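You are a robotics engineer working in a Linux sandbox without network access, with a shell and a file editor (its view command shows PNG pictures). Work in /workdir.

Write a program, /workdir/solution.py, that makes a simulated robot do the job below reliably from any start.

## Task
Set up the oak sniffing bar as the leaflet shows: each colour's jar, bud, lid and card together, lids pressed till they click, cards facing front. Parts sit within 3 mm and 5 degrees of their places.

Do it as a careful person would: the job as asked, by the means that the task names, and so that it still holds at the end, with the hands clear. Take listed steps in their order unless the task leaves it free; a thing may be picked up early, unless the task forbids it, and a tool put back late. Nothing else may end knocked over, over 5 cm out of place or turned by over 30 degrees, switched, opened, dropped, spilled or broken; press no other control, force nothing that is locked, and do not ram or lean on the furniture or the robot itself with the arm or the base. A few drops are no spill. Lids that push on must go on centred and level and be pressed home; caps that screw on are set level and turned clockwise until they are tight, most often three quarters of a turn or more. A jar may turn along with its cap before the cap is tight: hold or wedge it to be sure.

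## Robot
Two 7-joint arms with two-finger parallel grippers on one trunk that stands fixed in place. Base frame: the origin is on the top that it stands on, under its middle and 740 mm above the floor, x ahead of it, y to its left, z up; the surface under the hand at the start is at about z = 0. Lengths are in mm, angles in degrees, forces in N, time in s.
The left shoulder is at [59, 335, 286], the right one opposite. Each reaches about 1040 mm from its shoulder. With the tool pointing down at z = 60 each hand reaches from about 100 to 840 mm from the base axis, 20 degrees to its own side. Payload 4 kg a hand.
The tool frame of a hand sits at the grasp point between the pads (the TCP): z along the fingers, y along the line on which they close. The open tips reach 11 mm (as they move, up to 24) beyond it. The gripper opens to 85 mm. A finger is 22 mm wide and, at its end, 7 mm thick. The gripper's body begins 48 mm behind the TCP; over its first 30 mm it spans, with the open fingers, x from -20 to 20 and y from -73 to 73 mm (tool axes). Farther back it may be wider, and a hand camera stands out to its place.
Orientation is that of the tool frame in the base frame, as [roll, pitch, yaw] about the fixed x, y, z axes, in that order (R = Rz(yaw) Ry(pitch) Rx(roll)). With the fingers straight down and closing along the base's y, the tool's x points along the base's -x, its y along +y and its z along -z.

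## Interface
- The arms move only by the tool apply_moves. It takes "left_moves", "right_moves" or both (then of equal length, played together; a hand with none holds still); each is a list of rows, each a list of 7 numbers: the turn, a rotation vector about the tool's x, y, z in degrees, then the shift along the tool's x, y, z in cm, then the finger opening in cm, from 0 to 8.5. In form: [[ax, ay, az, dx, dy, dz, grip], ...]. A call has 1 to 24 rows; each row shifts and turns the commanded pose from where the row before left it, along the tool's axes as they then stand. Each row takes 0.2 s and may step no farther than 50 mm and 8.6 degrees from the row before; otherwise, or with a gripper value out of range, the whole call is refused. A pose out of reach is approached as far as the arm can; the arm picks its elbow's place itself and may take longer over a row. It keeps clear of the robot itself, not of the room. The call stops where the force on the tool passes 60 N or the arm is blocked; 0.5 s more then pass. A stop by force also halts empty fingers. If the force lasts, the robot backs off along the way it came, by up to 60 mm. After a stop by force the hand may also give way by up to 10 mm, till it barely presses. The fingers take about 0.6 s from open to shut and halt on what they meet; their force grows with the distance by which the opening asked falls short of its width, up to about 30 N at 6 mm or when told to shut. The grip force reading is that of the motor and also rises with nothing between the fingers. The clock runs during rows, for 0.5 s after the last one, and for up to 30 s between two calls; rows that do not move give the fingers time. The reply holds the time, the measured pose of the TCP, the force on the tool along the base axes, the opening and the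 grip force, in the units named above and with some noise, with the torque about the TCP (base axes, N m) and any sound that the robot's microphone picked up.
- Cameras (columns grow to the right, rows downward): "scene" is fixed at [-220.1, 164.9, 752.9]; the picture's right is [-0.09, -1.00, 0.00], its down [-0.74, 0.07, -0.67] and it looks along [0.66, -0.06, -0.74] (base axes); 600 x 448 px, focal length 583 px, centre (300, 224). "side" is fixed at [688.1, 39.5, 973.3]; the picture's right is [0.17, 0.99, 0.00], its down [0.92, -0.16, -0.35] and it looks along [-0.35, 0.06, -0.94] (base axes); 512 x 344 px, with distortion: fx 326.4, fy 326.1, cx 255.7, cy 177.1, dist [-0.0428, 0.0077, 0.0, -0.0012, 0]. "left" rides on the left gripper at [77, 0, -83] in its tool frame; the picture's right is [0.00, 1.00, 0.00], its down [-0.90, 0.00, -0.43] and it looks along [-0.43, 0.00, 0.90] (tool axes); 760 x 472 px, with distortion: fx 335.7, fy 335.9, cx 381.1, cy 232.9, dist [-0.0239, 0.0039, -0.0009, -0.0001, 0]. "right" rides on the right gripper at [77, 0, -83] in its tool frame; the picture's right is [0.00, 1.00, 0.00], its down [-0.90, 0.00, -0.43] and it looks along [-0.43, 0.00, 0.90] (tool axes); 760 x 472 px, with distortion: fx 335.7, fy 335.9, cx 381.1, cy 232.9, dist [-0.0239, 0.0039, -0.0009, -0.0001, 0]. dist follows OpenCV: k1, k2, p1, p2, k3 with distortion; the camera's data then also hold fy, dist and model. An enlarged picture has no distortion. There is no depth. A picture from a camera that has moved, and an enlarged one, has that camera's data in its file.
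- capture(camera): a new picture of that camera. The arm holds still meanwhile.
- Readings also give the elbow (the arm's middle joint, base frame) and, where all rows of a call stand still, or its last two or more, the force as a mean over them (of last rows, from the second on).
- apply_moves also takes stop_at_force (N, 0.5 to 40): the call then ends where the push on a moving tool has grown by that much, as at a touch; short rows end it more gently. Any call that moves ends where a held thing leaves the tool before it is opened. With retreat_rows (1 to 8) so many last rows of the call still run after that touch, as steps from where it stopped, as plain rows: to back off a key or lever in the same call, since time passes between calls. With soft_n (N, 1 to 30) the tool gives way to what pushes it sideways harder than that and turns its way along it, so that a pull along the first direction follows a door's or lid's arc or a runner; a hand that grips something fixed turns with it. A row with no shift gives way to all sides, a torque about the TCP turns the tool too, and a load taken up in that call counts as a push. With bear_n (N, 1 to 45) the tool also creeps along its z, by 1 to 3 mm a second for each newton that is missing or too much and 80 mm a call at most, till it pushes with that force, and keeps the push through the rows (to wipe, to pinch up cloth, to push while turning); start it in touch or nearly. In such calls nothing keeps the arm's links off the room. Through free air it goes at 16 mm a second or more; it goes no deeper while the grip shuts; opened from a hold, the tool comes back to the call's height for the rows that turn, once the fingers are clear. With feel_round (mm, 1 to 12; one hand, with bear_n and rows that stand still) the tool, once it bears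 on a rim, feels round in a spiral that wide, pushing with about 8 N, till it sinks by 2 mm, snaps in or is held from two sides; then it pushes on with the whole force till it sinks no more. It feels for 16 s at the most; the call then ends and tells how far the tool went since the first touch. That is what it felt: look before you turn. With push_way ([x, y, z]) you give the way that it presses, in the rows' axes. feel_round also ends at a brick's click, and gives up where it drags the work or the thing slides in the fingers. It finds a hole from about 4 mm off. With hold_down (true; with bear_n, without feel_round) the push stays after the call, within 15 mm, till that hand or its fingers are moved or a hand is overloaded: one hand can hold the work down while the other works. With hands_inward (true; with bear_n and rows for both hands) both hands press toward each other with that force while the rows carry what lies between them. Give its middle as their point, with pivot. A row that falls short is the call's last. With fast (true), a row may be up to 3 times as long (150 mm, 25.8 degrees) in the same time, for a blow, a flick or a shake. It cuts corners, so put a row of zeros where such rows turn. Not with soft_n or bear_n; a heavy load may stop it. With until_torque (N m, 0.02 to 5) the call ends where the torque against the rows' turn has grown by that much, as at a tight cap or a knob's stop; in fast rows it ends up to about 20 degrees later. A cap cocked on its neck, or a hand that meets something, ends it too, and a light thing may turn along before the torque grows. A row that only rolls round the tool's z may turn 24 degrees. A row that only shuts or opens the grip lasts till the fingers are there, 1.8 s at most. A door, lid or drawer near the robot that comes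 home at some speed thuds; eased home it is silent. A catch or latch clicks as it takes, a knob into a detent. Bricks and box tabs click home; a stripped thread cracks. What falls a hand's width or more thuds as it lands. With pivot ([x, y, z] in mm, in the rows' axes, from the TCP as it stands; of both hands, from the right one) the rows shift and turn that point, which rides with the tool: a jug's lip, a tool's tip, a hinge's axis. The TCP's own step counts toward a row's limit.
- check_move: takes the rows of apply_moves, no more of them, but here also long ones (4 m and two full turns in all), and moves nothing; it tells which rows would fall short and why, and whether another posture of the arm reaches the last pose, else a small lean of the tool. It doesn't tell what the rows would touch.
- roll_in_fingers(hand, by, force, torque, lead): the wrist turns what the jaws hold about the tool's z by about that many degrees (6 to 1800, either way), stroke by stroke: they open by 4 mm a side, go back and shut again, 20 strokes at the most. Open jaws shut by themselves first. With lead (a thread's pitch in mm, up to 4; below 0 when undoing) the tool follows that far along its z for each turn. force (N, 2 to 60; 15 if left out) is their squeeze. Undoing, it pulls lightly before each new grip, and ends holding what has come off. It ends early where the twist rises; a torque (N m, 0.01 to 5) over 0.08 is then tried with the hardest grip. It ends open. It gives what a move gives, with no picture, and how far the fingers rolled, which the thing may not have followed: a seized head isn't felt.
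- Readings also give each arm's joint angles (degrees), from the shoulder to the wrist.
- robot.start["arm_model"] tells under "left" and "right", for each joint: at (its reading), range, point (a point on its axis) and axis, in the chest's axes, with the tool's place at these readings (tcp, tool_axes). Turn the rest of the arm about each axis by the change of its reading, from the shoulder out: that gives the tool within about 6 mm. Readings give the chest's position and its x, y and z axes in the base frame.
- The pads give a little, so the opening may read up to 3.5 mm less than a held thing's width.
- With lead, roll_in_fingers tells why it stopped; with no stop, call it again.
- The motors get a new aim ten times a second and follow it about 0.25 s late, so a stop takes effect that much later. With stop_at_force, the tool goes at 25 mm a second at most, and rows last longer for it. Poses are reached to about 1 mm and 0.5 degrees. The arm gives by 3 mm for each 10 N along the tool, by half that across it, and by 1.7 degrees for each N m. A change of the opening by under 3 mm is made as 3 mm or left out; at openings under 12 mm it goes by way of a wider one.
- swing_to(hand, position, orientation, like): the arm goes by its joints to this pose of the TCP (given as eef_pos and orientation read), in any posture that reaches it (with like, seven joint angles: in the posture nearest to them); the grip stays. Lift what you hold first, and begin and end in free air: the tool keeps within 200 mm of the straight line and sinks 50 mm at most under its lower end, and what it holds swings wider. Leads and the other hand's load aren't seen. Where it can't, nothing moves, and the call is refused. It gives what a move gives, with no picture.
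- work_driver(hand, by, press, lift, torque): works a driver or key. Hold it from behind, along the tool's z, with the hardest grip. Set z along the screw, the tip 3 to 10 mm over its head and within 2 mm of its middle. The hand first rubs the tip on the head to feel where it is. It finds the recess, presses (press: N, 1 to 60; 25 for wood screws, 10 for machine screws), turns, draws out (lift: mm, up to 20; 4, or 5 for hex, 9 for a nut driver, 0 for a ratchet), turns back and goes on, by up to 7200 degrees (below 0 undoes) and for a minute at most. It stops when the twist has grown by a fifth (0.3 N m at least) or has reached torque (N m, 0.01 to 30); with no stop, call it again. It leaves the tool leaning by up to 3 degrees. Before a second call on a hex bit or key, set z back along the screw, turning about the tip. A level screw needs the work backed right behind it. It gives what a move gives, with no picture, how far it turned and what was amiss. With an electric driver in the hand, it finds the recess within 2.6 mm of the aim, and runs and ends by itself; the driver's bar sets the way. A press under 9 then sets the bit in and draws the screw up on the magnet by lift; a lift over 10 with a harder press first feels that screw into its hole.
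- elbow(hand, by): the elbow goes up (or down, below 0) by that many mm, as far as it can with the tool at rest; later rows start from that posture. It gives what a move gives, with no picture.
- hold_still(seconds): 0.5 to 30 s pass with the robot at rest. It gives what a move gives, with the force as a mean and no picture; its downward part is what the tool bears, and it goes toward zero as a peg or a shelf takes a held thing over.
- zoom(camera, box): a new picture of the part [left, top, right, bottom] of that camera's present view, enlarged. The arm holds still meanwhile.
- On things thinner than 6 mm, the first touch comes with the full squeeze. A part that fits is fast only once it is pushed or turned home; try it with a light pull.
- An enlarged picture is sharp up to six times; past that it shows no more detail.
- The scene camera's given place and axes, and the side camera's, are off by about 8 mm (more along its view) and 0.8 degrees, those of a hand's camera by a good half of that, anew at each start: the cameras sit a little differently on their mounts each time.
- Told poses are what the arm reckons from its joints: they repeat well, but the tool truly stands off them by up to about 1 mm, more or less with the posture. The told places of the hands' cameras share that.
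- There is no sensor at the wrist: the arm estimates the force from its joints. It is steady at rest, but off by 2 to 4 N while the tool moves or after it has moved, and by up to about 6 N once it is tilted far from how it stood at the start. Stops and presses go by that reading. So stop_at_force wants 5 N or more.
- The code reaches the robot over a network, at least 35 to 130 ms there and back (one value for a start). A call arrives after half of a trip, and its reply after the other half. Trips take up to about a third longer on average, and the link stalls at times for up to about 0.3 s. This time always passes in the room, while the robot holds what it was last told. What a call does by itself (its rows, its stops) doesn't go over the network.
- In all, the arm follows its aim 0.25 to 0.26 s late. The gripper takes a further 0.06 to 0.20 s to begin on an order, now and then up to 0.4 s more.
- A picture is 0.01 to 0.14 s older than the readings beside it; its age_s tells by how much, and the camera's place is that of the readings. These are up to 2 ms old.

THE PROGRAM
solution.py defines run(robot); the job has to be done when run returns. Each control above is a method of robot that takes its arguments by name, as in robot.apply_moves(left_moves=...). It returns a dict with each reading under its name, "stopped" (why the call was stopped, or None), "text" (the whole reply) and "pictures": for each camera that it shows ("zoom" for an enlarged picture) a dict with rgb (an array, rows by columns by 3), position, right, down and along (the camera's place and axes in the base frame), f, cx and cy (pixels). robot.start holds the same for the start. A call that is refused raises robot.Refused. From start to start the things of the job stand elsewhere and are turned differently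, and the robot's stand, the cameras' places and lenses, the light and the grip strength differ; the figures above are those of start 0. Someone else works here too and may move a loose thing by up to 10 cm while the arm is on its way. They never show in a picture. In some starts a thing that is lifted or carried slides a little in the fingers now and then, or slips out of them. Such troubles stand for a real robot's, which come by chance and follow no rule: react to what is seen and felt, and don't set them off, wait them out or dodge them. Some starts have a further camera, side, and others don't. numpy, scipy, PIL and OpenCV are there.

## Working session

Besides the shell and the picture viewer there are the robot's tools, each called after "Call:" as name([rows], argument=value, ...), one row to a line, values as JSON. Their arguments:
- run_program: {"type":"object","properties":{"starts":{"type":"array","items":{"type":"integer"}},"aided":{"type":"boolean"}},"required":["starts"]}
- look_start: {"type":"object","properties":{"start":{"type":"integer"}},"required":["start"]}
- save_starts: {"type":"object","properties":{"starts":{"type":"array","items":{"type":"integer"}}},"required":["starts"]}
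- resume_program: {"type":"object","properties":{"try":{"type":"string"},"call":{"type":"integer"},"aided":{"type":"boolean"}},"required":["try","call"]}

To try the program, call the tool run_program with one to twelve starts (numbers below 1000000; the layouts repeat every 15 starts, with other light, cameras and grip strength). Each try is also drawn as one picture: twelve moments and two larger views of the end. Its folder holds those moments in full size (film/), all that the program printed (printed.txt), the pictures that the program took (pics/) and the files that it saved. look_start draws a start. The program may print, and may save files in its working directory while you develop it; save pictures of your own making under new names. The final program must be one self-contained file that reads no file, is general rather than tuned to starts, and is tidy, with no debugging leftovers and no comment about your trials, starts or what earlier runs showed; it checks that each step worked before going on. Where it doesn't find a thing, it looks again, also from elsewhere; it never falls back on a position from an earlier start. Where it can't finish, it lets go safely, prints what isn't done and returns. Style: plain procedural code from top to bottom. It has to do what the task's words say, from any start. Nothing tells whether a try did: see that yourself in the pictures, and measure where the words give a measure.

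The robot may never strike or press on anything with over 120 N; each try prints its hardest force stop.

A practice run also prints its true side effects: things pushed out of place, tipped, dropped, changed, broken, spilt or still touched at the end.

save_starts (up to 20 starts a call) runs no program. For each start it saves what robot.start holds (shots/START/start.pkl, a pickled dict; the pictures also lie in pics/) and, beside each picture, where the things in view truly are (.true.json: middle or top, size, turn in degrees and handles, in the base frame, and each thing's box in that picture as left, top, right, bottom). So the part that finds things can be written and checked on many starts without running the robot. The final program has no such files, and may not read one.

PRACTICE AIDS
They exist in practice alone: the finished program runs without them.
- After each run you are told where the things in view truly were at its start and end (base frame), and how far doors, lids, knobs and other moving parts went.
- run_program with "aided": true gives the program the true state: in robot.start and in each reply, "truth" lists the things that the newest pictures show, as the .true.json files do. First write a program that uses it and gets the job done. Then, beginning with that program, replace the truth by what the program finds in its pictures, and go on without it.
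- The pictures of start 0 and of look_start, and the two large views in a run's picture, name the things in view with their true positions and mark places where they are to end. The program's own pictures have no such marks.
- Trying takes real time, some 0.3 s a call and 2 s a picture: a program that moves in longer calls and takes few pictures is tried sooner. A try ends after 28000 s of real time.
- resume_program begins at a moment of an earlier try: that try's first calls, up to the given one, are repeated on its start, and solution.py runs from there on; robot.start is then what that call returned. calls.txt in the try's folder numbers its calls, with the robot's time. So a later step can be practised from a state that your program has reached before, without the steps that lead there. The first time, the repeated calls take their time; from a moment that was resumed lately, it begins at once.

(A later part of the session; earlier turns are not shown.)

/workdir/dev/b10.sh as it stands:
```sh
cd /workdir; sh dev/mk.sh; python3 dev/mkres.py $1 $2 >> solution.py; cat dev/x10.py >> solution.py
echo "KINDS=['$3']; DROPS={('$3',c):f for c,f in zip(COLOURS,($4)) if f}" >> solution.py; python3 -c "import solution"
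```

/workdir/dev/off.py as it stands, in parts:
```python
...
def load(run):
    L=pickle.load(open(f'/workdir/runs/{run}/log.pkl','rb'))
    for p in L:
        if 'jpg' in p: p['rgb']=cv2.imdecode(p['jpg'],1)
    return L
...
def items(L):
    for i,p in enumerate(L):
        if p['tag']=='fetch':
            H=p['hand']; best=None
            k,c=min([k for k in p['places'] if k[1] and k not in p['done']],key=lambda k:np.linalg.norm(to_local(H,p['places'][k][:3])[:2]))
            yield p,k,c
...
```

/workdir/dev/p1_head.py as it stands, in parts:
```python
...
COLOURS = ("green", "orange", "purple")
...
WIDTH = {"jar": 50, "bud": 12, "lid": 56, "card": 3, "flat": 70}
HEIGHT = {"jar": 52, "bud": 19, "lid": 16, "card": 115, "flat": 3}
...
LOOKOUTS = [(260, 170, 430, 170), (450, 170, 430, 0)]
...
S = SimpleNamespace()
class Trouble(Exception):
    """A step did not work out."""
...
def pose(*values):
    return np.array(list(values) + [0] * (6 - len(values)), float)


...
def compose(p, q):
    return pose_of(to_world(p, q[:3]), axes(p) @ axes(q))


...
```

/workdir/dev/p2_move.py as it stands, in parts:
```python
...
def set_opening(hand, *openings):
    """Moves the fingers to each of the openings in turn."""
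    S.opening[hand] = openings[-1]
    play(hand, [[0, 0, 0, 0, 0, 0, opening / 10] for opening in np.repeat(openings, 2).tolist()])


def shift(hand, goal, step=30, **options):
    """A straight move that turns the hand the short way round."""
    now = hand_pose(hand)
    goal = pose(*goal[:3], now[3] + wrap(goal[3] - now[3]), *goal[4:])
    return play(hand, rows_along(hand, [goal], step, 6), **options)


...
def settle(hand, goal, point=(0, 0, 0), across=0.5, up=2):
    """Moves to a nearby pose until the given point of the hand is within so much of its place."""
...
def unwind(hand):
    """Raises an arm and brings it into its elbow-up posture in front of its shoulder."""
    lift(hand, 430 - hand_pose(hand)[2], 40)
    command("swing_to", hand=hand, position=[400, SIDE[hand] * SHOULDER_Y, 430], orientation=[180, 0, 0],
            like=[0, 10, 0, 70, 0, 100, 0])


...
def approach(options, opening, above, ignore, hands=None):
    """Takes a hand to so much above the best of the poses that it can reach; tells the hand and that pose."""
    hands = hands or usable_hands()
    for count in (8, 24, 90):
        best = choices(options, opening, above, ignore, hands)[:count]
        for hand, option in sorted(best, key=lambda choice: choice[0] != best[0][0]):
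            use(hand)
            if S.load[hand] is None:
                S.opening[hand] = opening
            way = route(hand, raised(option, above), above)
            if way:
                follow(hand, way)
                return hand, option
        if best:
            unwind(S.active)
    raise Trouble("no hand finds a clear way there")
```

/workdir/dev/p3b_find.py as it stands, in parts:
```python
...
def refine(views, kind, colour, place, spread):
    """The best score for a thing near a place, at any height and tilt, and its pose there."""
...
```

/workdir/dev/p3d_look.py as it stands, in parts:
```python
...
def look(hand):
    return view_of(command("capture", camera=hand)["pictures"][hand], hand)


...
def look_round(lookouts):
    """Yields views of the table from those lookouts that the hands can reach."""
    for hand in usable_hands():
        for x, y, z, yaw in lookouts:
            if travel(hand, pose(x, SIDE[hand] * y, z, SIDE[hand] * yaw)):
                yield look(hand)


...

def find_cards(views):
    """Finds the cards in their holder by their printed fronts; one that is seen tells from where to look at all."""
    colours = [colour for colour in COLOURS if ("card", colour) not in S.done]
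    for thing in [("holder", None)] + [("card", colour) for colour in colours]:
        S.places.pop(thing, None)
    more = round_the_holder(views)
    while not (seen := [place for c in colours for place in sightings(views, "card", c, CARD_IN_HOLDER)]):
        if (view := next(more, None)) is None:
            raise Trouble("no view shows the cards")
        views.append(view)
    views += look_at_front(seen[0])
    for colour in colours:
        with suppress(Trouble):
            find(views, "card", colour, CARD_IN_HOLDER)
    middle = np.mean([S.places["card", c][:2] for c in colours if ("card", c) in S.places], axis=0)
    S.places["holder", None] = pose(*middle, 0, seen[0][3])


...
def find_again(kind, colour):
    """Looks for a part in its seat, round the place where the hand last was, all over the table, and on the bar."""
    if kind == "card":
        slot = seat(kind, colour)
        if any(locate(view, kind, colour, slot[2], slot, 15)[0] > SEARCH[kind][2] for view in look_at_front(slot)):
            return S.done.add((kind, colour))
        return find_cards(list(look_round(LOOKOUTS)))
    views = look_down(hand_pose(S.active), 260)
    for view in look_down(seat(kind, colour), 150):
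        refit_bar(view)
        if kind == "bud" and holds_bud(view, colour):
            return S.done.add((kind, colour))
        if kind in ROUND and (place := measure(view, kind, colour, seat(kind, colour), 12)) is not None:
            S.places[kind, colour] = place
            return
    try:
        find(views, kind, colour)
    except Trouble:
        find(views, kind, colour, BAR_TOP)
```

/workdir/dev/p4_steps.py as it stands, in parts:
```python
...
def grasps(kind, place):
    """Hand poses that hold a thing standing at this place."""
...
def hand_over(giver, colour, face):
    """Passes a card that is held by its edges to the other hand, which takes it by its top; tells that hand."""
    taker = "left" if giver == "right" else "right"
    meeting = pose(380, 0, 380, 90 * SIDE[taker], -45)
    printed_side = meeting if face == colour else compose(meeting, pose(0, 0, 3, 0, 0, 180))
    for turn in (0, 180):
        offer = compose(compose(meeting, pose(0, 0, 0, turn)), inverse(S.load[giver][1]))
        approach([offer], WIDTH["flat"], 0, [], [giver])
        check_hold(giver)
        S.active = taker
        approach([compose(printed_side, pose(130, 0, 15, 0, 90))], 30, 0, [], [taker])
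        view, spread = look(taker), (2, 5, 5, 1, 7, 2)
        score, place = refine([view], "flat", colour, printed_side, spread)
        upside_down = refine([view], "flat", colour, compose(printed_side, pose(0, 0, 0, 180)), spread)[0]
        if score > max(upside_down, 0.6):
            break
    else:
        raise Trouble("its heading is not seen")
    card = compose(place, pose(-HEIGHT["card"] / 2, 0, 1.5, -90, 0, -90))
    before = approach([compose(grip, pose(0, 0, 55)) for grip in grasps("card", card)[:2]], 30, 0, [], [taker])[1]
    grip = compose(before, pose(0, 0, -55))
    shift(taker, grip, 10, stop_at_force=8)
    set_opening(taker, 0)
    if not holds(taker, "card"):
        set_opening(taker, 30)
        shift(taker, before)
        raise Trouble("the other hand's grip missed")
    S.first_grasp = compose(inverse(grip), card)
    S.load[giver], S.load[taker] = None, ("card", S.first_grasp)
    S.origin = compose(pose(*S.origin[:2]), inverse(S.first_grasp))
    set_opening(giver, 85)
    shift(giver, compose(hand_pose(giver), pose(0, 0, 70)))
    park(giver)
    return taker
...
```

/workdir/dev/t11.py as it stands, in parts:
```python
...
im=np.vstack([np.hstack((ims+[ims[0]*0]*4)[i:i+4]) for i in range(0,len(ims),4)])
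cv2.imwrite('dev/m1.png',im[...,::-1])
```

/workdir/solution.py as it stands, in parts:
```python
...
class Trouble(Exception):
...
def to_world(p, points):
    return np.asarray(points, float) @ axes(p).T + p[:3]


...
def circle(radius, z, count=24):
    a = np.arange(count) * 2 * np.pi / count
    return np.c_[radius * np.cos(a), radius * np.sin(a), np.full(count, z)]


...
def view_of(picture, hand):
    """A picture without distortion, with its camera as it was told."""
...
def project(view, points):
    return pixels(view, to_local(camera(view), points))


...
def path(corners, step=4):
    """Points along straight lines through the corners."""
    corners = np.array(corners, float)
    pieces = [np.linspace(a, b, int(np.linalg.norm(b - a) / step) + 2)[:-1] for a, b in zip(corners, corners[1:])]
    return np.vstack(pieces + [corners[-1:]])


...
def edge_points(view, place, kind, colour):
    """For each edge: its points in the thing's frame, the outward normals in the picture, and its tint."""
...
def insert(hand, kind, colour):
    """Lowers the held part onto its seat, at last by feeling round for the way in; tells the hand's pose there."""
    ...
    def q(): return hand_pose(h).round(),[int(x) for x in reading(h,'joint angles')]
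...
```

```bash
cd /workdir; for f in runs/0[4-8]*/trace.txt; do grep -B1 -H "^[0-9]* unwind" $f | grep -v "survey" | grep -v '^--' | sed -E 's/ask.*q\[/q[/' | cut -c1-190; done | head -60; grep -l "was refused" runs/*/printed.txt
```

```text
runs/057_start0/trace.txt-3 shift<lift<unwind<unwind r [ 415.5 -196.4  429.6    0.     0.    -0. ] gap 85.1/0.1 q[-10, 12, -41, 72, 8, 97, 150]   
runs/057_start0/trace.txt-5 shift<lift<unwind<unwind r [ 415.6 -196.3  430.8    0.     0.    -0. ] gap 85.1/0.0 q[-10, 12, -41, 72, 8, 97, 150]   
runs/057_start0/trace.txt-167 shift<lift<unwind<unwind l [399.6 335.6 430.3  44.8  -0.4   0. ] gap 50.1/30.5 q[116, -33, 70, 81, 33, 107, 96]   
runs/057_start0/trace.txt:168 unwind<approach<insert<put l [399.5 330.2 429.8 179.9   0.3   0.1] gap 50.1/29.5 q[-3, 3, -3, 80, 0, 95, 0]   
runs/057_start12/trace.txt-3 shift<lift<unwind<unwind r [ 480.3 -395.   429.4    0.     0.    -0. ] gap 85.2/0.1 q[34, 26, 76, 66, -26, 104, -146]   
runs/057_start12/trace.txt-5 shift<lift<unwind<unwind r [ 480.4 -395.1  430.6    0.     0.    -0. ] gap 85.2/0.1 q[34, 26, 76, 66, -26, 105, -146]   
runs/057_start12/trace.txt-557 shift<lift<unwind<unwind l [264.8 128.3 429.   14.9   0.3  -0.2] gap 55.2/25.3 q[145, -27, 61, 88, 24, 103, 84]   
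runs/057_start12/trace.txt:558 unwind<approach<insert<put l [400.6 330.3 430.1 179.7   0.1   0.1] gap 55.2/25.7 q[-2, 3, -2, 80, 0, 96, 0]   
runs/057_start3/trace.txt-3 shift<lift<unwind<unwind r [ 481.8 -251.   429.9    0.     0.     0. ] gap 85.3/0.1 q[-25, 27, -67, 63, 26, 104, 147]   
runs/057_start3/trace.txt-5 shift<lift<unwind<unwind r [ 481.8 -251.1  429.9    0.     0.     0. ] gap 85.3/0.1 q[-25, 27, -67, 63, 26, 104, 147]   
runs/057_start7/trace.txt-3 shift<lift<unwind<unwind r [ 427.  -169.3  429.6    0.1    0.1   -0.1] gap 85.2/0.2 q[-7, 17, -45, 68, 12, 98, 145]   
runs/057_start7/trace.txt-5 shift<lift<unwind<unwind r [ 427.5 -168.9  430.     0.1    0.1   -0.1] gap 85.2/0.1 q[-7, 17, -45, 68, 12, 99, 145]   
runs/062_start15/trace.txt-3 shift<lift<unwind<unwind r [ 418.2 -191.3  430.2    0.    -0.1    0.1] gap 85.2/0.0 q[-17, 16, -55, 71, 13, 98, 145]   
runs/062_start15/trace.txt-5 shift<lift<unwind<unwind r [ 418.2 -191.4  430.1    0.    -0.1    0.1] gap 85.2/0.1 q[-17, 16, -55, 71, 13, 98, 145]   
runs/062_start15/trace.txt-179 shift<lift<unwind<unwind l [395.5 336.7 429.9  44.6   0.    0.5] gap 50.0/33.1 q[116, -33, 69, 82, 33, 108, 96]   
runs/062_start15/trace.txt:180 unwind<approach<insert<put l [400.1 330.6 429.6 179.9   0.    0. ] gap 50.0/33.9 q[-3, 3, -3, 80, 0, 96, 0]   
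runs/062_start16/trace.txt-3 shift<lift<unwind<unwind r [ 500.4 -368.5  429.7    0.1    0.1   -0.1] gap 85.2/0.0 q[34, 28, 75, 63, -28, 106, -149]   
runs/062_start16/trace.txt-5 shift<lift<unwind<unwind r [ 500.4 -368.5  429.7    0.1    0.1   -0.1] gap 85.2/0.0 q[34, 28, 75, 63, -28, 106, -149]   
runs/062_start17/trace.txt-3 shift<lift<unwind<unwind r [ 476.4 -262.1  429.9   -0.     0.    -0. ] gap 85.3/0.0 q[-28, 27, -69, 64, 26, 103, 148]   
runs/062_start17/trace.txt-5 shift<lift<unwind<unwind r [ 476.4 -262.2  429.9   -0.     0.    -0. ] gap 85.3/0.1 q[-28, 27, -69, 64, 26, 103, 148]   
runs/062_start19/trace.txt-3 shift<lift<unwind<unwind r [ 435.8 -324.9  429.8    0.     0.     0. ] gap 85.2/0.0 q[124, -31, 82, 76, 32, 106, 145]   
runs/062_start19/trace.txt-5 shift<lift<unwind<unwind r [ 435.8 -324.8  429.8    0.     0.     0. ] gap 85.2/0.0 q[124, -31, 82, 76, 32, 106, 145]   
runs/062_start20/trace.txt-3 shift<lift<unwind<unwind r [ 369.1 -273.8  430.4   -0.     0.     0. ] gap 85.1/0.0 q[117, -27, 69, 85, 26, 103, 135]   
runs/062_start20/trace.txt-5 shift<lift<unwind<unwind r [ 369.1 -273.8  430.3   -0.     0.     0.1] gap 85.1/0.0 q[117, -27, 69, 85, 26, 103, 135]   
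runs/062_start20/trace.txt-405 shift<lift<unwind<unwind r [  85.9  203.7  113.1 -134.7    0.1    0.3] gap 84.9/0.0 q[-77, -44, -148, 82, -25, 59, -20]   
runs/062_start20/trace.txt:406 unwind<approach<look_down<find_again r [ 400.  -330.6  430.1  179.9    0.     0. ] gap 84.9/0.0 q[-5, 3, -5, 79, 0, 96, 0]   
runs/062_start20/trace.txt-457 shift<lift<unwind<unwind r [  85.3  203.   115.7 -134.9    0.2    0.1] gap 55.9/41.6 q[71, 44, -27, 83, 22, 58, -59]   
runs/062_start20/trace.txt:458 unwind<approach<insert<put r [ 399.9 -330.6  430.1 -179.9    0.     0.1] gap 55.9/41.5 q[-3, 3, -3, 79, 0, 96, 0]   
runs/062_start21/trace.txt-3 shift<lift<unwind<unwind r [ 462.  -284.   430.3    0.1    0.     0. ] gap 85.2/0.1 q[-36, 29, -80, 67, 30, 105, 146]   
runs/062_start21/trace.txt-5 shift<lift<unwind<unwind r [ 462.9 -283.9  430.4    0.1    0.     0. ] gap 85.2/0.0 q[-36, 29, -80, 67, 30, 105, 146]   
runs/062_start22/trace.txt-3 shift<lift<unwind<unwind r [ 480.4 -252.9  430.4    0.     0.    -0. ] gap 85.2/0.1 q[-27, 31, -77, 63, 31, 106, 142]   
runs/062_start22/trace.txt-5 shift<lift<unwind<unwind r [ 481.  -252.2  430.2    0.     0.    -0. ] gap 85.2/0.0 q[-27, 31, -76, 63, 31, 106, 142]   
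runs/062_start22/trace.txt-500 shift<lift<unwind<unwind l [550.8 376.5 430.5  60.    0.   -0.1] gap 85.2/0.1 q[143, -41, 97, 50, 46, 114, 99]   
runs/062_start22/trace.txt:501 unwind<approach<look_down<find_again l [400.2 330.  429.8 180.    0.    0. ] gap 85.2/0.0 q[0, 3, 1, 80, 0, 96, 0]   
runs/062_start27/trace.txt-3 shift<lift<unwind<unwind r [ 451.7 -393.7  430.2    0.     0.    -0. ] gap 85.3/0.0 q[41, 23, 83, 72, -24, 103, -144]   
runs/062_start27/trace.txt-5 shift<lift<unwind<unwind r [ 451.6 -393.7  430.2    0.     0.    -0. ] gap 85.3/0.0 q[41, 23, 83, 72, -24, 103, -144]   
runs/065_start15/trace.txt-3 shift<lift<unwind<unwind r [ 418.4 -191.1  430.     0.    -0.1    0.1] gap 85.2/0.0 q[-17, 16, -55, 71, 13, 98, 145]   
runs/065_start15/trace.txt-5 shift<lift<unwind<unwind r [ 418.4 -191.1  430.     0.    -0.1    0.1] gap 85.2/0.0 q[-17, 16, -55, 71, 13, 98, 145]   
runs/065_start15/trace.txt-198 shift<lift<unwind<unwind l [397.6 336.8 429.7  44.7  -0.1  -0. ] gap 50.0/33.4 q[116, -33, 69, 82, 32, 107, 96]   
runs/065_start15/trace.txt:199 unwind<approach<carry<put l [400.1 330.2 429.6 179.9  -0.1   0.2] gap 50.0/33.7 q[-4, 3, -4, 79, 0, 96, 0]   
runs/065_start23/trace.txt-3 shift<lift<unwind<unwind r [ 527.5 -415.6  430.2    0.     0.    -0. ] gap 85.1/0.1 q[19, 30, 64, 55, -28, 107, -148]   
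runs/065_start23/trace.txt-5 shift<lift<unwind<unwind r [ 527.6 -415.6  430.2    0.     0.    -0. ] gap 85.1/0.2 q[19, 30, 64, 55, -28, 107, -148]   
runs/065_start23/trace.txt-89 shift<lift<unwind<unwind r [ 589.5 -131.   429.8  116.5    0.    -1.9] gap 85.1/0.1 q[23, 39, 12, 26, -9, 112, -81]   
runs/065_start23/trace.txt-91 shift<lift<unwind<unwind r [ 589.5 -131.   429.8  116.5    0.    -1.9] gap 85.1/0.0 q[23, 39, 12, 26, -9, 112, -81]   
runs/065_start24/trace.txt-3 shift<lift<unwind<unwind r [ 469.3 -274.5  429.7    0.    -0.1   -0. ] gap 85.2/0.1 q[-33, 30, -80, 66, 31, 105, 144]   
runs/065_start24/trace.txt-5 shift<lift<unwind<unwind r [ 469.3 -274.6  429.6    0.    -0.1   -0. ] gap 85.2/0.0 q[-33, 30, -80, 66, 31, 105, 144]   
runs/065_start24/trace.txt-570 shift<lift<unwind<unwind r [190.3 318.7 104.6  44.9  -0.1   0.1] gap 56.0/32.8 q[60, 73, -73, 46, 66, 89, 120]   
runs/065_start24/trace.txt:571 unwind<approach<carry<put r [ 400.  -330.3  430.  -179.9   -0.1   -0. ] gap 55.6/31.8 q[-7, 4, -8, 79, 0, 96, 0]   
runs/065_start25/trace.txt-3 shift<lift<unwind<unwind r [ 380.4 -259.5  430.    -0.1   -0.1   -0.3] gap 85.1/0.2 q[123, -27, 73, 83, 26, 103, 134]   
runs/065_start25/trace.txt-5 shift<lift<unwind<unwind r [ 380.3 -259.5  429.9   -0.1   -0.1   -0.3] gap 85.1/0.1 q[123, -27, 73, 83, 26, 103, 134]   
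runs/065_start26/trace.txt-3 shift<lift<unwind<unwind r [ 455.3 -297.1  429.6    0.     0.    -0. ] gap 85.3/0.1 q[134, -35, 80, 72, 37, 109, 138]   
runs/065_start26/trace.txt-5 shift<lift<unwind<unwind r [ 455.3 -297.1  429.7   -0.1    0.    -0. ] gap 85.3/0.0 q[134, -35, 80, 72, 37, 109, 138]   
runs/065_start27/trace.txt-3 shift<lift<unwind<unwind r [ 451.2 -393.3  430.3    0.     0.    -0. ] gap 85.3/0.0 q[41, 23, 83, 72, -24, 103, -144]   
runs/065_start27/trace.txt-5 shift<lift<unwind<unwind r [ 451.2 -393.3  430.3    0.     0.    -0. ] gap 85.3/0.1 q[41, 23, 83, 72, -24, 103, -144]   
runs/065_start43/trace.txt-3 shift<lift<unwind<unwind r [ 414.6 -198.   429.7    0.    -0.1    0.1] gap 85.3/0.1 q[-21, 15, -57, 72, 13, 98, 146]   
runs/065_start43/trace.txt-5 shift<lift<unwind<unwind r [ 415.8 -197.8  430.9    0.    -0.1    0.1] gap 85.3/0.1 q[-20, 16, -57, 72, 13, 98, 146]   
runs/065_start44/trace.txt-3 shift<lift<unwind<unwind r [ 451.  -301.6  430.1   -0.     0.    -0. ] gap 85.2/0.1 q[132, -34, 81, 73, 36, 108, 140]   
runs/065_start44/trace.txt-5 shift<lift<unwind<unwind r [ 451.  -301.6  430.1   -0.     0.    -0. ] gap 85.2/0.0 q[132, -34, 81, 73, 36, 108, 140]   
runs/072_start15/trace.txt-3 shift<lift<unwind<unwind r [ 418.4 -191.1  430.     0.    -0.1    0.1] gap 85.2/0.0 q[-17, 16, -55, 71, 13, 98, 145]   
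runs/072_start15/trace.txt-5 shift<lift<unwind<unwind r [ 418.4 -191.1  430.     0.    -0.1    0.1] gap 85.2/0.0 q[-17, 16, -55, 71, 13, 98, 145]   
runs/062_start20/printed.txt
runs/062_start22/printed.txt
runs/075_start50/printed.txt
runs/080_start51/printed.txt
```

```bash
cd /workdir; grep -H "was refused" runs/062_start20/printed.txt runs/062_start22/printed.txt runs/075_start50/printed.txt | cut -c1-250; awk '$1>=440 && $1<=470' runs/075_start50/trace.txt | sed -E 's/F\[.*q\[/q[/' | cut -c1-260; grep -n "swing" runs/075_start50/calls.txt | cut -c1-250 | head
```

```text
runs/062_start20/printed.txt:TROUBLE 388 set_up lid orange swing_to was refused: it found no way there; nothing moved
runs/062_start22/printed.txt:TROUBLE 455 set_up lid purple swing_to was refused: it found no way there; nothing moved
runs/075_start50/printed.txt:TROUBLE 452 set_up lid orange swing_to was refused: it found no way there; nothing moved
440 approach<carry<put<set_up r [  85.9  202.4   62.3 -135.2   -0.1   -0. ] gap 56.0/27.6 ask 0.0 q[-78, -48, -150, 85, -27, 53, -19]   right hand would fall short: row 1 (row 1: the arm would meet the other arm; short by 20.0 mm and 0.0 degrees; another postu
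441 approach<carry<put<set_up r [  85.9  202.4   62.3 -135.2   -0.1   -0. ] gap 56.0/27.6 ask 0.0 q[-78, -48, -150, 85, -27, 53, -19]   right hand would fall short: row 1 (row 1: the arm would meet the other arm; short by 20.0 mm and 0.0 degrees; another postu
442 approach<carry<put<set_up r [  85.9  202.4   62.3 -135.2   -0.1   -0. ] gap 56.0/27.6 ask 0.0 q[-78, -48, -150, 85, -27, 53, -19]   right hand would fall short: row 1 (row 1: the arm would meet the other arm; short by 45.0 mm and 0.0 degrees; another postu
443 approach<carry<put<set_up r [  85.9  202.4   62.3 -135.2   -0.1   -0. ] gap 56.0/27.6 ask 0.0 q[-78, -48, -150, 85, -27, 53, -19]   right hand would fall short: row 1 (row 1: the arm would meet the other arm; short by 45.0 mm and 0.0 degrees; another postu
444 approach<carry<put<set_up r [  85.9  202.4   62.3 -135.2   -0.1   -0. ] gap 56.0/27.6 ask 0.0 q[-78, -48, -150, 85, -27, 53, -19]   right hand would fall short: row 1 (row 1: the arm would meet the other arm; short by 20.0 mm and 0.0 degrees; another postu
445 approach<carry<put<set_up r [  85.9  202.4   62.3 -135.2   -0.1   -0. ] gap 56.0/27.6 ask 0.0 q[-78, -48, -150, 85, -27, 53, -19]   right hand would fall short: row 1 (row 1: the arm would meet the other arm; short by 20.0 mm and 0.0 degrees; another postu
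446 approach<carry<put<set_up r [  85.9  202.4   62.3 -135.2   -0.1   -0. ] gap 56.0/27.6 ask 0.0 q[-78, -48, -150, 85, -27, 53, -19]   right hand would fall short: row 1 (row 1: the arm would meet the other arm; short by 45.0 mm and 0.0 degrees; another postu
447 approach<carry<put<set_up r [  85.9  202.4   62.3 -135.2   -0.1   -0. ] gap 56.0/27.6 ask 0.0 q[-78, -48, -150, 85, -27, 53, -19]   right hand would fall short: row 1 (row 1: the arm would meet the other arm; short by 45.0 mm and 0.0 degrees; another postu
448 approach<carry<put<set_up r [  85.9  202.4   62.3 -135.2   -0.1   -0. ] gap 56.0/27.6 ask 0.0 q[-78, -48, -150, 85, -27, 53, -19]   right hand would fall short: row 1 (row 1: the arm would meet the other arm; short by 20.0 mm and 0.0 degrees; another postu
449 approach<carry<put<set_up r [  85.9  202.4   62.3 -135.2   -0.1   -0. ] gap 56.0/27.6 ask 0.0 q[-78, -48, -150, 85, -27, 53, -19]   right hand would fall short: row 1 (row 1: the arm would meet the other arm; short by 20.0 mm and 0.0 degrees; another postu
450 approach<carry<put<set_up r [  85.9  202.4   62.3 -135.2   -0.1   -0. ] gap 56.0/27.6 ask 0.0 q[-78, -48, -150, 85, -27, 53, -19]   right hand would fall short: row 1 (row 1: the arm would meet the other arm; short by 45.0 mm and 0.0 degrees; another postu
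451 approach<carry<put<set_up r [  85.9  202.4   62.3 -135.2   -0.1   -0. ] gap 56.0/27.6 ask 0.0 q[-78, -48, -150, 85, -27, 53, -19]   right hand would fall short: row 1 (row 1: the arm would meet the other arm; short by 45.0 mm and 0.0 degrees; another postu
452 shift<lift<unwind<unwind r [  86.3  202.5  117.6 -135.3    0.1   -0.1] gap 56.0/28.0 ask 0.0 q[-78, -43, -149, 83, -23, 59, -21]   
453 approach<free_hand<attempt<run r [  86.3  202.5  117.6 -135.3    0.1   -0.1] gap 56.0/28.0 ask 0.0 q[-78, -43, -149, 83, -23, 59, -21]   every row is in reach
454 follow<approach<free_hand<attempt r [  86.9  202.3   62.6 -135.3   -0.1    0.1] gap 56.0/27.5 ask 0.0 q[-79, -48, -152, 85, -26, 52, -19]   
455 shift<settle<free_hand<attempt r [  86.4  203.2   47.7 -135.3   -0.1   -0. ] gap 56.0/28.1 ask 0.0 q[-79, -49, -152, 86, -27, 51, -19]   
456 shift<lower<lower<free_hand r [  85.9  203.7   22.4 -135.2   -0.1   -0. ] gap 56.0/27.7 ask 0.0 q[-79, -51, -152, 86, -28, 48, -17]   
457 set_opening<free_hand<attempt<run r [  86.2  203.5   22.4 -135.3   -0.1    0. ] gap 74.0/0.1 ask 74.0 q[-79, -51, -152, 86, -28, 48, -17]   
458 shift<lift<free_hand<attempt r [  85.9  203.3   82.  -135.3    0.     0. ] gap 74.0/0.1 ask 74.0 q[-78, -46, -150, 84, -25, 55, -20]   
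459 approach<look_down<find_again<set_up r [  85.9  203.3   82.  -135.3    0.     0. ] gap 74.0/0.1 ask 85.0 q[-78, -46, -150, 84, -25, 55, -20]   right hand would fall short: row 1, 2, 3, 4, 5, 6, 7, 8, 9 (row 1: the arm would meet the other arm; short by 199
460 approach<look_down<find_again<set_up r [  85.9  203.3   82.  -135.3    0.     0. ] gap 74.0/0.1 ask 85.0 q[-78, -46, -150, 84, -25, 55, -20]   right hand would fall short: row 1, 2, 3, 4, 5, 6, 7, 8, 9 (row 1: the arm would meet the other arm; short by 199
461 approach<look_down<find_again<set_up r [  85.9  203.3   82.  -135.3    0.     0. ] gap 74.0/0.1 ask 85.0 q[-78, -46, -150, 84, -25, 55, -20]   right hand would fall short: row 2, 3, 4, 5, 6, 7 (row 2: the arm would meet the other arm; short by 8.0 mm and 2
462 approach<look_down<find_again<set_up r [  85.9  203.3   82.  -135.3    0.     0. ] gap 74.0/0.1 ask 85.0 q[-78, -46, -150, 84, -25, 55, -20]   right hand would fall short: row 2, 3, 4, 5, 6, 7 (row 2: the arm would meet the other arm; short by 8.0 mm and 2
463 approach<look_down<find_again<set_up r [  85.9  203.3   82.  -135.3    0.     0. ] gap 74.0/0.1 ask 85.0 q[-78, -46, -150, 84, -25, 55, -20]   right hand would fall short: row 1, 3, 4, 5, 6, 7 (row 1: the arm would meet the other arm; short by 13.0 mm and 
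464 approach<look_down<find_again<set_up r [  85.9  203.3   82.  -135.3    0.     0. ] gap 74.0/0.1 ask 85.0 q[-78, -46, -150, 84, -25, 55, -20]   right hand would fall short: row 1, 3, 4, 5, 6, 7 (row 1: the arm would meet the other arm; short by 13.0 mm and 
465 shift<lift<unwind<unwind r [  86.8  203.5  111.2 -135.3   -0.1    0. ] gap 85.2/0.0 ask 85.0 q[-78, -44, -149, 83, -24, 59, -20]   
466 unwind<approach<look_down<find_again r [ 400.  -330.7  429.6 -179.7    0.1    0.2] gap 85.2/0.1 ask 85.0 q[-7, 3, -8, 80, 0, 96, 0]   
467 approach<look_down<find_again<set_up r [ 400.  -330.7  429.6 -179.7    0.1    0.2] gap 85.2/0.1 ask 85.0 q[-7, 3, -8, 80, 0, 96, 0]   every row is in reach
468 follow<approach<look_down<find_again r [100.6 183.9 268.6 -36.4   0.1  -0.3] gap 85.2/0.1 ask 85.0 q[60, 37, -47, 72, 26, 81, 38]   
469 follow<approach<look_down<find_again r [ 87.8 205.9 262.4 -30.3  -0.1   0.1] gap 85.2/0.0 ask 85.0 q[64, 40, -47, 68, 28, 82, 42]   
470 look<look_down<find_again<set_up r [ 87.8 205.9 262.4 -30.3  -0.1   0.1] gap 85.2/0.0 ask 85.0 q[64, 40, -47, 68, 28, 82, 42]   
4:4 11.5 s swing_to
6:6 20.5 s swing_to
466:466 589.5 s swing_to
518:518 625.1 s swing_to
```

```bash
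cd /workdir; for r in 075_start51 075_start53; do grep -E "follow<park" runs/$r/trace.txt | sed -E 's/gap.*q\[/q[/' | awk '/ 45[0-9]\.[0-9] /' | cut -c1-150 | head -14; echo; done; awk '$1>=292 && $1<=324' runs/080_start51/trace.txt | sed -E 's/gap.*q\[/q[/' | cut -c1-200
```

```text
16 follow<park<use<travel r [ 231.4 -590.8  451.2  123.1    0.1   -0. ] q[-44, 0, 12, 80, 0, 99, 0]   
51 follow<park<use<travel l [ 227.5  588.5  452.2 -122.5   -0.1   -0.1] q[54, -30, 64, 81, 29, 110, -39]   
667 follow<park<attempt<run r [ 229.8 -589.3  450.9  123.     0.3   -0.2] q[-79, 0, -21, 79, 0, 99, 0]   

51 follow<park<use<travel l [ 227.4  590.3  450.1 -122.5   -0.1   -0. ] q[53, -29, 65, 81, 28, 109, -38]   
127 follow<park<use<approach r [ 231.9 -588.1  451.6  123.     0.1    0.3] q[-121, 26, -106, 78, 27, 107, -35]   
532 follow<park<attempt<run r [ 231.2 -588.6  452.7  123.1    0.1    0.3] q[-121, 27, -106, 78, 27, 107, -35]   

292 follow<follow<approach<reach_for r [ 153.5   30.8   99.  -144.6    0.2    1.1] q[-66, -39, -119, 115, -43, 51, 6]   
293 look<reach_for<fetch<fetch r [ 153.5   30.8   99.  -144.6    0.2    1.1] q[-66, -39, -119, 115, -43, 51, 6]   
294 shift<settle<reach_for<fetch r [ 156.7   30.9   32.1 -145.     0.3    0.8] q[-73, -45, -130, 118, -53, 41, 13]   
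295 shift<settle<reach_for<fetch r [ 156.    30.8   31.6 -144.6   -0.2    0.9] q[-75, -44, -131, 118, -51, 41, 12]   
296 look<reach_for<fetch<fetch r [ 156.    30.8   31.6 -144.6   -0.2    0.9] q[-75, -44, -131, 118, -51, 41, 12]   
297 shift<settle<reach_for<fetch r [ 154.5   30.5   31.9 -145.2   -0.2    0.9] q[-74, -44, -131, 118, -51, 41, 12]   
298 shift<lower<lower<fetch r [ 153.8   31.8   11.4 -145.1   -0.2    0.5] q[-76, -47, -134, 119, -55, 38, 15]   
299 set_opening<fetch<fetch<set_up r [ 153.6   32.7   15.9 -145.1    0.1    0.1] q[-76, -46, -134, 119, -55, 38, 15]   
300 shift<lift<fetch<fetch r [ 153.9   30.8   49.5 -145.1   -0.1    0.6] q[-72, -43, -128, 118, -49, 43, 10]   
301 approach<hand_over<set_up<set_up r [ 153.9   30.8   49.5 -145.1   -0.1    0.6] q[-72, -43, -128, 118, -49, 43, 10]   every row is in reach
302 follow<follow<approach<hand_over r [350.3 -20.8 339.6 105.7 -39.2  -0.9] q[-106, -25, -99, 101, -60, 94, -58]   
303 follow<follow<approach<hand_over r [377.9 -27.7 380.7  90.2 -45.   -0.9] q[-100, -21, -91, 104, -65, 89, -69]   
304 approach<hand_over<set_up<set_up l [ 231.8  589.5  450.3 -123.1    0.    -0.1] q[54, -29, 66, 81, 28, 109, -38]   every row is in reach
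305 follow<follow<approach<hand_over l [379.8 100.4 462.2 -90.1 -44.7  -0. ] q[63, -1, 61, 95, -44, 85, -88]   
306 look<hand_over<set_up<set_up l [379.8 100.4 462.2 -90.1 -44.7  -0. ] q[63, -1, 61, 95, -44, 85, -88]   
307 approach<hand_over<set_up<set_up l [379.8 100.4 462.2 -90.1 -44.7  -0. ] q[63, -1, 61, 95, -44, 85, -88]   every row is in reach
308 follow<follow<approach<hand_over l [ 373.3   64.6  460.  -175.4   -0.3   42.6] q[80, -7, 63, 96, -34, 72, -15]   
309 follow<follow<approach<hand_over l [ 373.8   62.5  460.3 -179.1    1.3   44.4] q[81, -5, 67, 96, -38, 75, -7]   
310 shift<hand_over<set_up<set_up l [ 374.8   25.5  419.  -179.6    1.7   44.3] q[81, 0, 67, 102, -45, 69, 0]   
311 set_opening<hand_over<set_up<set_up l [ 374.9   26.6  419.2 -179.6    1.7   44.1] q[81, 0, 67, 101, -45, 70, 0]   
312 set_opening<hand_over<set_up<set_up l [ 374.7   25.4  419.9 -179.6    1.7   44.3] q[81, 0, 67, 101, -45, 69, 0]   
313 shift<hand_over<set_up<set_up l [ 374.7   25.3  419.6 -179.6    1.7   44.3] q[81, 0, 67, 102, -45, 69, 0]   
314 park<hand_over<set_up<set_up l [ 374.7   25.3  419.6 -179.6    1.7   44.3] q[81, 0, 67, 102, -45, 69, 0]   every row is in reach
315 follow<follow<park<hand_over l [ 374.7   25.3  419.6 -179.6    1.7   44.3] q[81, 0, 67, 102, -45, 69, 0]   
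316 approach<carry<put<set_up l [ 374.7   25.3  419.6 -179.6    1.7   44.3] q[81, 0, 67, 102, -45, 69, 0]   every row is in reach
317 follow<follow<approach<carry l [370.7 -36.5 205.4 -55.4   0.3   1.7] q[74, 31, 38, 89, -18, 66, -157]   
318 follow<follow<approach<carry l [371.1 -39.4 182.3 -50.2   0.1  -0.1] q[73, 33, 38, 90, -22, 63, -159]   
319 look<aim<insert<put l [371.1 -39.4 182.3 -50.2   0.1  -0.1] q[73, 33, 38, 90, -22, 63, -159]   
320 shift<settle<aim<insert l [376.2 -41.8 137.7 -49.7  -0.5   0.1] q[72, 37, 36, 94, -25, 56, -158]   
321 look<aim<insert<put l [376.2 -41.8 137.7 -49.7  -0.5   0.1] q[72, 37, 36, 94, -25, 56, -158]   
322 shift<settle<aim<insert l [375.2 -41.8 137.5 -50.3  -1.4   0.2] q[72, 36, 36, 95, -25, 55, -157]   
323 look<aim<insert<put l [375.2 -41.8 137.5 -50.3  -1.4   0.2] q[72, 36, 36, 95, -25, 55, -157]   
324 shift<settle<aim<insert l [375.2 -40.6 139.8 -49.8   0.6  -0.1] q[72, 37, 36, 92, -24, 58, -158]   
```

```bash
cd /workdir; python3 - <<'E'
import re
def sub(f,a,b):
    s=open(f).read(); assert s.count(a)==1,(f,a,s.count(a)); open(f,'w').write(s.replace(a,b))
f='dev/p4_steps.py'
sub(f,'''        S.active = taker
        approach([compose(printed_side, pose(130, 0, 15, 0, 90))], 30, 0, [], [taker])
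        view, spread = look(taker), (2, 5, 5, 1, 7, 2)
        score, place = refine([view], "flat", colour, printed_side, spread)
        upside_down = refine([view], "flat", colour, compose(printed_side, pose(0, 0, 0, 180)), spread)[0]
        if score > max(upside_down, 0.6):
            break
    else:
        raise Trouble("its heading is not seen")
    card = compose(place, pose(-HEIGHT["card"] / 2, 0, 1.5, -90, 0, -90))
    before = approach([compose(grip, pose(0, 0, 55)) for grip in grasps("card", card)[:2]], 30, 0, [], [taker])[1]
''','''        S.active = taker
        unwind(taker)
        approach([compose(printed_side, pose(130, 0, 15, 0, 90))], 36, 0, [], [taker])
        views, ends = [look(taker)], (printed_side, compose(printed_side, pose(0, 0, 0, 180)))
        upright, upside_down = (refine(views, "flat", colour, end, (2, 5, 5, 1, 7, 2))[0] for end in ends)
        if upright > max(upside_down, 0.6):
            break
    else:
        raise Trouble("its heading is not seen")
    card = compose(printed_side, pose(-HEIGHT["card"] / 2, 0, 1.5, -90, 0, -90))
    before = approach([compose(grip, pose(0, 0, 55)) for grip in grasps("card", card)[:2]], 36, 0, [], [taker])[1]
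    settle(taker, before)
''')
sub(f,'''        approach([offer], WIDTH["flat"], 0, [], [giver])
''','''        settle(*approach([offer], WIDTH["flat"], 0, [], [giver]))
''')
sub(f,'''        set_opening(taker, 30)
        shift(taker, before)''','''        set_opening(taker, 36)
        shift(taker, before)''')
f='dev/p2_move.py'
sub(f,'''        if best:
            unwind(S.active)
''','''        if best:
            with suppress(Trouble):
                unwind(S.active)
''')
f='dev/p3d_look.py'
sub(f,'''def find_cards(views):
    """Finds the cards in their holder by their printed fronts; one that is seen tells from where to look at all."""''','''def find_cards(views, wanted):
    """Finds the cards in their holder by their printed fronts; a wanted one tells from where to look at all."""''')
sub(f,'''[place for c in colours for place in sightings''','''[place for c in wanted for place in sightings''')
sub(f,'''    middle = np.mean([S.places["card", c][:2] for c in colours if ("card", c) in S.places], axis=0)
    S.places["holder", None] = pose(*middle, 0, seen[0][3])''','''    near = [p for (kind, _), p in S.places.items() if kind == "card" and np.linalg.norm((p - seen[0])[:2]) < 100]
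    S.places["holder", None] = pose(*np.mean(near or seen[:1], axis=0)[:2], 0, seen[0][3])''')
sub(f,'''    find_cards(views)
''','''    find_cards(views, COLOURS)
''')
sub(f,'''return find_cards(list(look_round(LOOKOUTS)))''','''return find_cards(list(look_round(LOOKOUTS)), [colour])''')
E
sh dev/b10.sh 075_start51 548 card "(200,60,160,8),(200,60,160,-8),(300,-230,160,-8)"
```

```text
(no output)
```

Call:
resume_program(try="075_start51", call=548, aided=true)

```text
start 51: the program ran to its end; ended at 1666 s after 612 calls; force stops 0; side effects: none; picture: runs/082_start51/film.png
truly, at the start (base frame, mm): oak jar bar middle [342.0, -66.0, 14.0], turned -50.0 degrees; green sniffing jar middle [16.0, 133.0, 26.0], turned -60.0 degrees; green bud middle [423.0, -354.0, 14.0], turned 38.0 degrees; green name card middle [567.0, -270.0, 63.0], turned -58.0 degrees; orange sniffing jar middle [141.0, 97.0, 26.0], turned -78.0 degrees; orange bud middle [352.0, -290.0, 14.0], turned 52.0 degrees; orange name card middle [599.0, -249.0, 63.0], turned -58.0 degrees; purple sniffing jar middle [77.0, -125.0, 26.0], turned -6.0 degrees; purple bud middle [387.0, -322.0, 14.0], turned 66.0 degrees; purple name card middle [535.0, -290.0, 63.0], turned -58.0 degrees; green lens lid middle [303.0, 240.0, 8.0], turned -63.0 degrees; orange lens lid middle [213.0, 181.0, 8.0], turned -69.0 degrees; purple lens lid middle [182.0, 319.0, 8.0], turned -29.0 degrees; leaflet middle [550.0, 85.0, 133.0], turned -36.0 degrees; sample tray middle [387.0, -322.0, 4.0], turned -42.0 degrees; card holder middle [566.0, -270.0, 13.0], turned -58.0 degrees
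truly, at the end (base frame, mm): oak jar bar middle [342.0, -66.0, 14.0], turned -50.0 degrees; green sniffing jar middle [274.0, 2.0, 41.0], turned 179.0 degrees; green bud middle [274.0, 0.0, 45.0], turned -47.0 degrees; green name card middle [311.0, 34.0, 73.0], turned -50.0 degrees; orange sniffing jar middle [336.0, -71.0, 41.0], turned 115.0 degrees; orange bud middle [335.0, -69.0, 45.0], turned 134.0 degrees; orange name card middle [128.0, 22.0, 58.0], turned 0.0 degrees; purple sniffing jar middle [398.0, -144.0, 41.0], turned 36.0 degrees; purple bud middle [398.0, -144.0, 45.0], turned 130.0 degrees; purple name card middle [436.0, -111.0, 73.0], turned -50.0 degrees; green lens lid middle [274.0, 2.0, 69.0], turned -78.0 degrees; orange lens lid middle [336.0, -71.0, 69.0], turned -74.0 degrees; purple lens lid middle [398.0, -144.0, 69.0], turned -79.0 degrees; leaflet middle [550.0, 85.0, 133.0], turned -36.0 degrees; card holder middle [566.0, -270.0, 13.0], turned -58.0 degrees; sample tray middle [391.0, -322.0, 4.0], turned -42.0 degrees
DROP green 48 [151.0, -22.0, 2.0] -163.0 90 [0.0, 3.0] bar [-156. -118.    2.]
TROUBLE 48 set_up card green dropped
  refine find 81 green 3 1.09 [-2.  1.  4.] [2. 0.] t 90
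  refine find 92 bright 3 0.63 [363. -74.  20.] [-1. 28.] t 90
  unwind 108 set_up left
  MOVED 113 green name card by 442 z379 t37
  refine <gen 113 green 1 1.00 [ 5. -1.  1.] [-53.  -2.] t 37
  refine <gen 113 green 1 0.80 [-29.   3.  -5.] [60.  4.] t 37
  MOVED 125 green name card by 263 z127 t1
  MOVED 127 green name card by 35 z92 t0
  MOVED 135 green name card by 20 z72 t5
  heard 193 thud
DROP orange 196 [144.0, 24.0, 2.0] -57.0 90 [0.0, 3.0] bar [-196.  -94.    2.]
TROUBLE 196 set_up card orange dropped
  refine find 229 orange 3 0.39 [ 136. -203.  -14.] [-26.  39.] t 90
  refine find 239 bright 3 1.00 [-2.  0.  6.] [ 0. -2.] t 90
  refine find 251 bright 3 0.61 [ 428. -100.   29.] [-1. 28.] t 90
  unwind 273 set_up left
  MOVED 278 orange name card by 446 z380 t44
  refine <gen 278 orange 1 0.99 [10.  1.  7.] [-47. 178.] t 44
  refine <gen 278 orange 1 0.80 [-27.   4.  -7.] [  33. -181.] t 44
  MOVED 291 orange name card by 258 z124 t3
  MOVED 297 orange name card by 33 z91 t2
  blocked 301 card 13.2
  blocked 325 card 15.0
  blocked 341 card 20.3
  blocked 348 card 15.1
  blocked 358 card 18.9
TROUBLE 360 set_up card orange it does not go in
  MOVED 371 orange name card by 253 z58 t0
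  refine find 399 bright 3 0.63 [411. -55.  78.] [-1. 37.] t 0
DROP purple 519 [392.0, -335.0, 10.0] -173.0 90 [8.0, 11.0] bar [ 238. -135.   10.]
TROUBLE 519 set_up card purple dropped
  refine find 553 purple 3 1.04 [-2. -2.  2.] [1. 0.] t 90
  refine find 563 bright 3 0.57 [25. 11. 26.] [-33.  22.] t 90
  unwind 581 set_up left
  MOVED 586 purple name card by 498 z380 t45
  MOVED 586 sample tray by 4 z4 t0
  refine <gen 586 purple 1 0.98 [ 4. -2.  2.] [-45.   0.] t 45
  refine <gen 586 purple 1 0.80 [-27.   4.  -8.] [57.  3.] t 45
  MOVED 598 purple name card by 281 z127 t0
  MOVED 600 purple name card by 35 z92 t0
  MOVED 608 purple name card by 19 z73 t1
[('green', True, '-1,-1,0 y0 t0'), ('orange', False, '-205,-149,-14 y50 t0'), ('purple', True, '-1,1,0 y0 t1')]
gggg-0 p3 
612 1666.0
```

```bash
cd /workdir; grep -E "load|entry" runs/082_start51/said.txt | cut -c1-140 | head -40; awk '$1>=276 && $1<=304' runs/082_start51/trace.txt | sed -E 's/q\[.*//' | cut -c1-200
```

```text
  load 125 [-1.1  0.5 58.5] [ 0.6 -0.6 -2.4 -0.4 -0.2  0.2]
  load 127 [-0.3  0.5 58. ] [ 0.3 -0.9 -2.5 -0.5 -0.2  0.3]
entry 128 card 2.9
  load 291 [ 2.3  0.8 57.2] [-1.3 -1.2 -3.4  0.2  0.8  0. ]
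  load 297 [ 3.3  1.2 49.9] [-2.4 -1.6  3.5 -0.2  0.8  0.1]
  load 300 [ 4.1  1.6 48.8] [-2.6 -1.7  4.4 -0.1  0.7  0.1]
entry 301 card 13.2
  load 303 [ 3.2  1.9 48.8] [-3.  -1.7  5.2 -0.1  0.8  0.1]
  load 308 [ 4.2  1.6 48.2] [-3.8 -1.7  5.7 -0.1  1.2  0. ]
  load 310 [ 3.9  1.7 48.7] [-5.3 -1.8  5.6 -0.1  1.5  0.1]
  load 314 [ 3.2  1.4 49.2] [-5.5 -1.9  4.3 -0.2  2.7  0.1]
  load 319 [-0.6  0.7 53.6] [-1.  -1.1 -0.1  0.   0.7  0.3]
entry 325 card 15.0
  load 327 [-3.1  1.1 52.1] [-0.4 -0.3  1.7 -0.   0.9  0.5]
  load 330 [-3.5  1.1 52.7] [ 0.6 -0.4  1.2 -0.3  0.7  0.5]
  load 334 [-1.6  1.1 50.6] [-1.3 -1.   3.6 -0.4  0.9  0.5]
  load 336 [-4.4  0.9 50.8] [ 1.1 -0.6  2.8 -0.6  0.6  0.7]
  load 339 [-0.   1.7 48.6] [-3.8 -1.1  5.7 -0.5  1.1  0.5]
entry 341 card 20.3
  load 344 [-6.3  0.7 54.2] [ 1.5 -0.2  0.   0.1  0.6  0.7]
  load 347 [-6.5  0.7 52.8] [ 1.5 -0.3  1.4 -0.1  0.6  0.7]
entry 348 card 15.1
  load 351 [-3.   1.8 48.6] [-2.1  0.3  6.  -0.2  0.4  1.2]
  load 354 [-2.3  1.  48.7] [-3.   0.4  6.2 -0.2  0.4  1.3]
  load 357 [-1.5  1.1 48.4] [-3.1  0.1  6.5 -0.1  0.4  1.2]
entry 358 card 18.9
  load 598 [-0.7  0.6 58.2] [-0.6 -1.3 -2.8 -0.1  0.3  0.1]
  load 600 [-0.5  0.2 58.1] [-0.4 -1.1 -2.1 -0.1  0.3  0.1]
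entry 601 card 3.1
276 approach<hand_over<set_up<set_up l [ 399.6  329.5  429.9 -179.9   -0.1   -0.2] gap 85.0/0.1 ask 36.0 F[-0.3, 3.0, 1.3] 
277 follow<follow<approach<hand_over l [379.4 101.  464.5 -90.3 -45.1   0.4] gap 36.4/0.0 ask 36.0 F[-1.3, 3.3, 1.0] 
278 look<hand_over<set_up<set_up l [379.4 101.  464.5 -90.3 -45.1   0.4] gap 36.4/0.0 ask 36.0 F[-1.3, 3.3, 1.0] 
279 approach<hand_over<set_up<set_up l [379.4 101.  464.5 -90.3 -45.1   0.4] gap 36.4/0.0 ask 36.0 F[-1.3, 3.3, 1.0] 
280 follow<follow<approach<hand_over l [ 380.3   77.6  457.7 -176.4   -1.9   43.2] gap 36.4/0.0 ask 36.0 F[-2.4, 2.0, 0.3] 
281 follow<follow<approach<hand_over l [380.   76.1 457.6 179.8  -0.3  45.2] gap 36.4/0.1 ask 36.0 F[-2.1, 3.5, 0.8] 
282 shift<hand_over<set_up<set_up l [ 379.6   37.2  419.3 -179.7    0.1   45.1] gap 36.4/0.0 ask 36.0 F[-1.8, 3.9, 1.4] 
283 set_opening<hand_over<set_up<set_up l [ 379.8   36.5  420.  -179.3   -0.2   45.6] gap 3.1/22.8 ask 0.0 F[-1.5, 0.9, 3.3] 
284 set_opening<hand_over<set_up<set_up l [ 379.9   37.   419.3 -179.9    0.1   45. ] gap 2.8/22.8 ask 0.0 F[-2.3, 3.0, 0.6] 
285 shift<hand_over<set_up<set_up l [ 379.9   37.   419.3 -179.9    0.1   45. ] gap 2.8/23.1 ask 0.0 F[-2.2, 3.2, 0.7] 
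286 park<hand_over<set_up<set_up l [ 379.9   37.   419.3 -179.9    0.1   45. ] gap 2.8/23.1 ask 0.0 F[-2.2, 3.2, 0.7] 
287 follow<follow<park<hand_over l [ 379.9   36.9  419.3 -179.9    0.1   45. ] gap 2.8/23.2 ask 0.0 F[-3.0, 3.3, 1.5] 
288 approach<carry<put<set_up l [ 379.9   36.9  419.3 -179.9    0.1   45. ] gap 2.8/23.2 ask 0.0 F[-3.0, 3.3, 1.5] 
289 follow<follow<approach<carry l [374.2 -36.8 205.3 -55.3   0.    1.8] gap 2.8/23.6 ask 0.0 F[-0.5, 4.6, 1.5] 
290 follow<follow<approach<carry l [373.2 -39.5 182.  -49.6   0.1   0.1] gap 2.8/22.8 ask 0.0 F[0.2, 2.0, -0.3] 
291 look<aim<insert<put l [373.2 -39.5 182.  -49.6   0.1   0.1] gap 2.8/22.8 ask 0.0 F[0.2, 2.0, -0.3] 
292 shift<settle<aim<insert l [373.5 -37.7 149.6 -50.1  -0.7  -0.4] gap 2.8/23.0 ask 0.0 F[-1.3, 2.2, -0.4] 
293 shift<settle<aim<insert l [373.5 -38.7 149.7 -50.1  -1.    0. ] gap 2.8/22.5 ask 0.0 F[-0.1, 3.1, 0.5] 
294 shift<settle<aim<insert l [373.5 -38.8 149.5 -50.1  -1.    0. ] gap 2.8/23.4 ask 0.0 F[-0.1, 3.2, 0.4] 
295 shift<settle<aim<insert l [373.3 -38.9 148.2 -50.1  -1.    0. ] gap 2.8/23.0 ask 0.0 F[0.7, 2.8, 0.8] 
296 shift<settle<aim<insert l [373.4 -38.1 149.4 -49.6  -0.3  -0.2] gap 2.8/23.0 ask 0.0 F[-0.2, 1.0, 0.0] 
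297 look<aim<insert<put l [373.4 -38.1 149.4 -49.6  -0.3  -0.2] gap 2.8/23.0 ask 0.0 F[-0.2, 1.0, 0.0] 
298 shift<settle<aim<insert l [374.8 -39.9 143.5 -50.1  -1.   -0. ] gap 2.8/23.0 ask 0.0 F[-0.8, 2.2, -0.9] 
299 shift<settle<aim<insert l [374.3 -39.7 142.6 -49.7  -0.8   0. ] gap 2.8/23.2 ask 0.0 F[-2.1, 2.3, 3.0] 
300 look<aim<insert<put l [374.3 -39.7 142.6 -49.7  -0.8   0. ] gap 2.8/23.2 ask 0.0 F[-2.1, 2.3, 3.0] 
301 shift<lower<lower<insert l [374.2 -39.1 131.9 -49.6  -0.6   0. ] gap 2.8/23.7 ask 0.0 F[-1.7, 2.0, 2.3] 
302 shift<lift<insert<put l [373.9 -39.9 141.9 -49.6  -0.6   0. ] gap 2.8/22.9 ask 0.0 F[-0.4, 2.5, -1.7] 
303 look<aim<insert<put l [373.9 -39.9 141.9 -49.6  -0.6   0. ] gap 2.8/22.9 ask 0.0 F[-0.4, 2.5, -1.7] 
304 shift<settle<aim<insert l [374.8 -39.3 140.3 -49.6  -0.4  -0.1] gap 2.8/22.4 ask 0.0 F[-0.2, 2.1, 1.1] 
```

```bash
cd /workdir; cat > dev/t15.py <<'E'
import sys,pickle; sys.path.insert(0,'/workdir')
import solution as s, numpy as np, cv2
from solution import *
L=pickle.load(open('runs/%s/log.pkl'%sys.argv[1],'rb')); ims=[]
for n in map(int,sys.argv[2:]):
    p=dict([q for q in L if q['n']==n][0]); p['rgb']=cv2.imdecode(p['jpg'],1)
    S.mount={p['cam']:p['mount']}; v=view_of(p,p['cam']); k,g=p['load']
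    lens=v.lens; im=cv2.undistort(p['rgb'],lens,np.array(p['dist']))[...,::-1].copy()
    z=4; im=cv2.resize(im,None,fx=z,fy=z,interpolation=cv2.INTER_CUBIC)
    place=compose(p['hand'],g)
    for pts,nm,t in edge_points(v,place,'card','orange'):
        for u in project(v,to_world(place,pts)): cv2.circle(im,tuple(((u+.5)*z).astype(int).tolist()),1,(0,0,255),-1)
    ims.append(im[60*z:330*z,330*z:430*z])
cv2.imwrite('dev/m1.png',np.hstack(ims))
E
python3 dev/t15.py 082_start51 127 291 297 300
```

```text
(no output)
```

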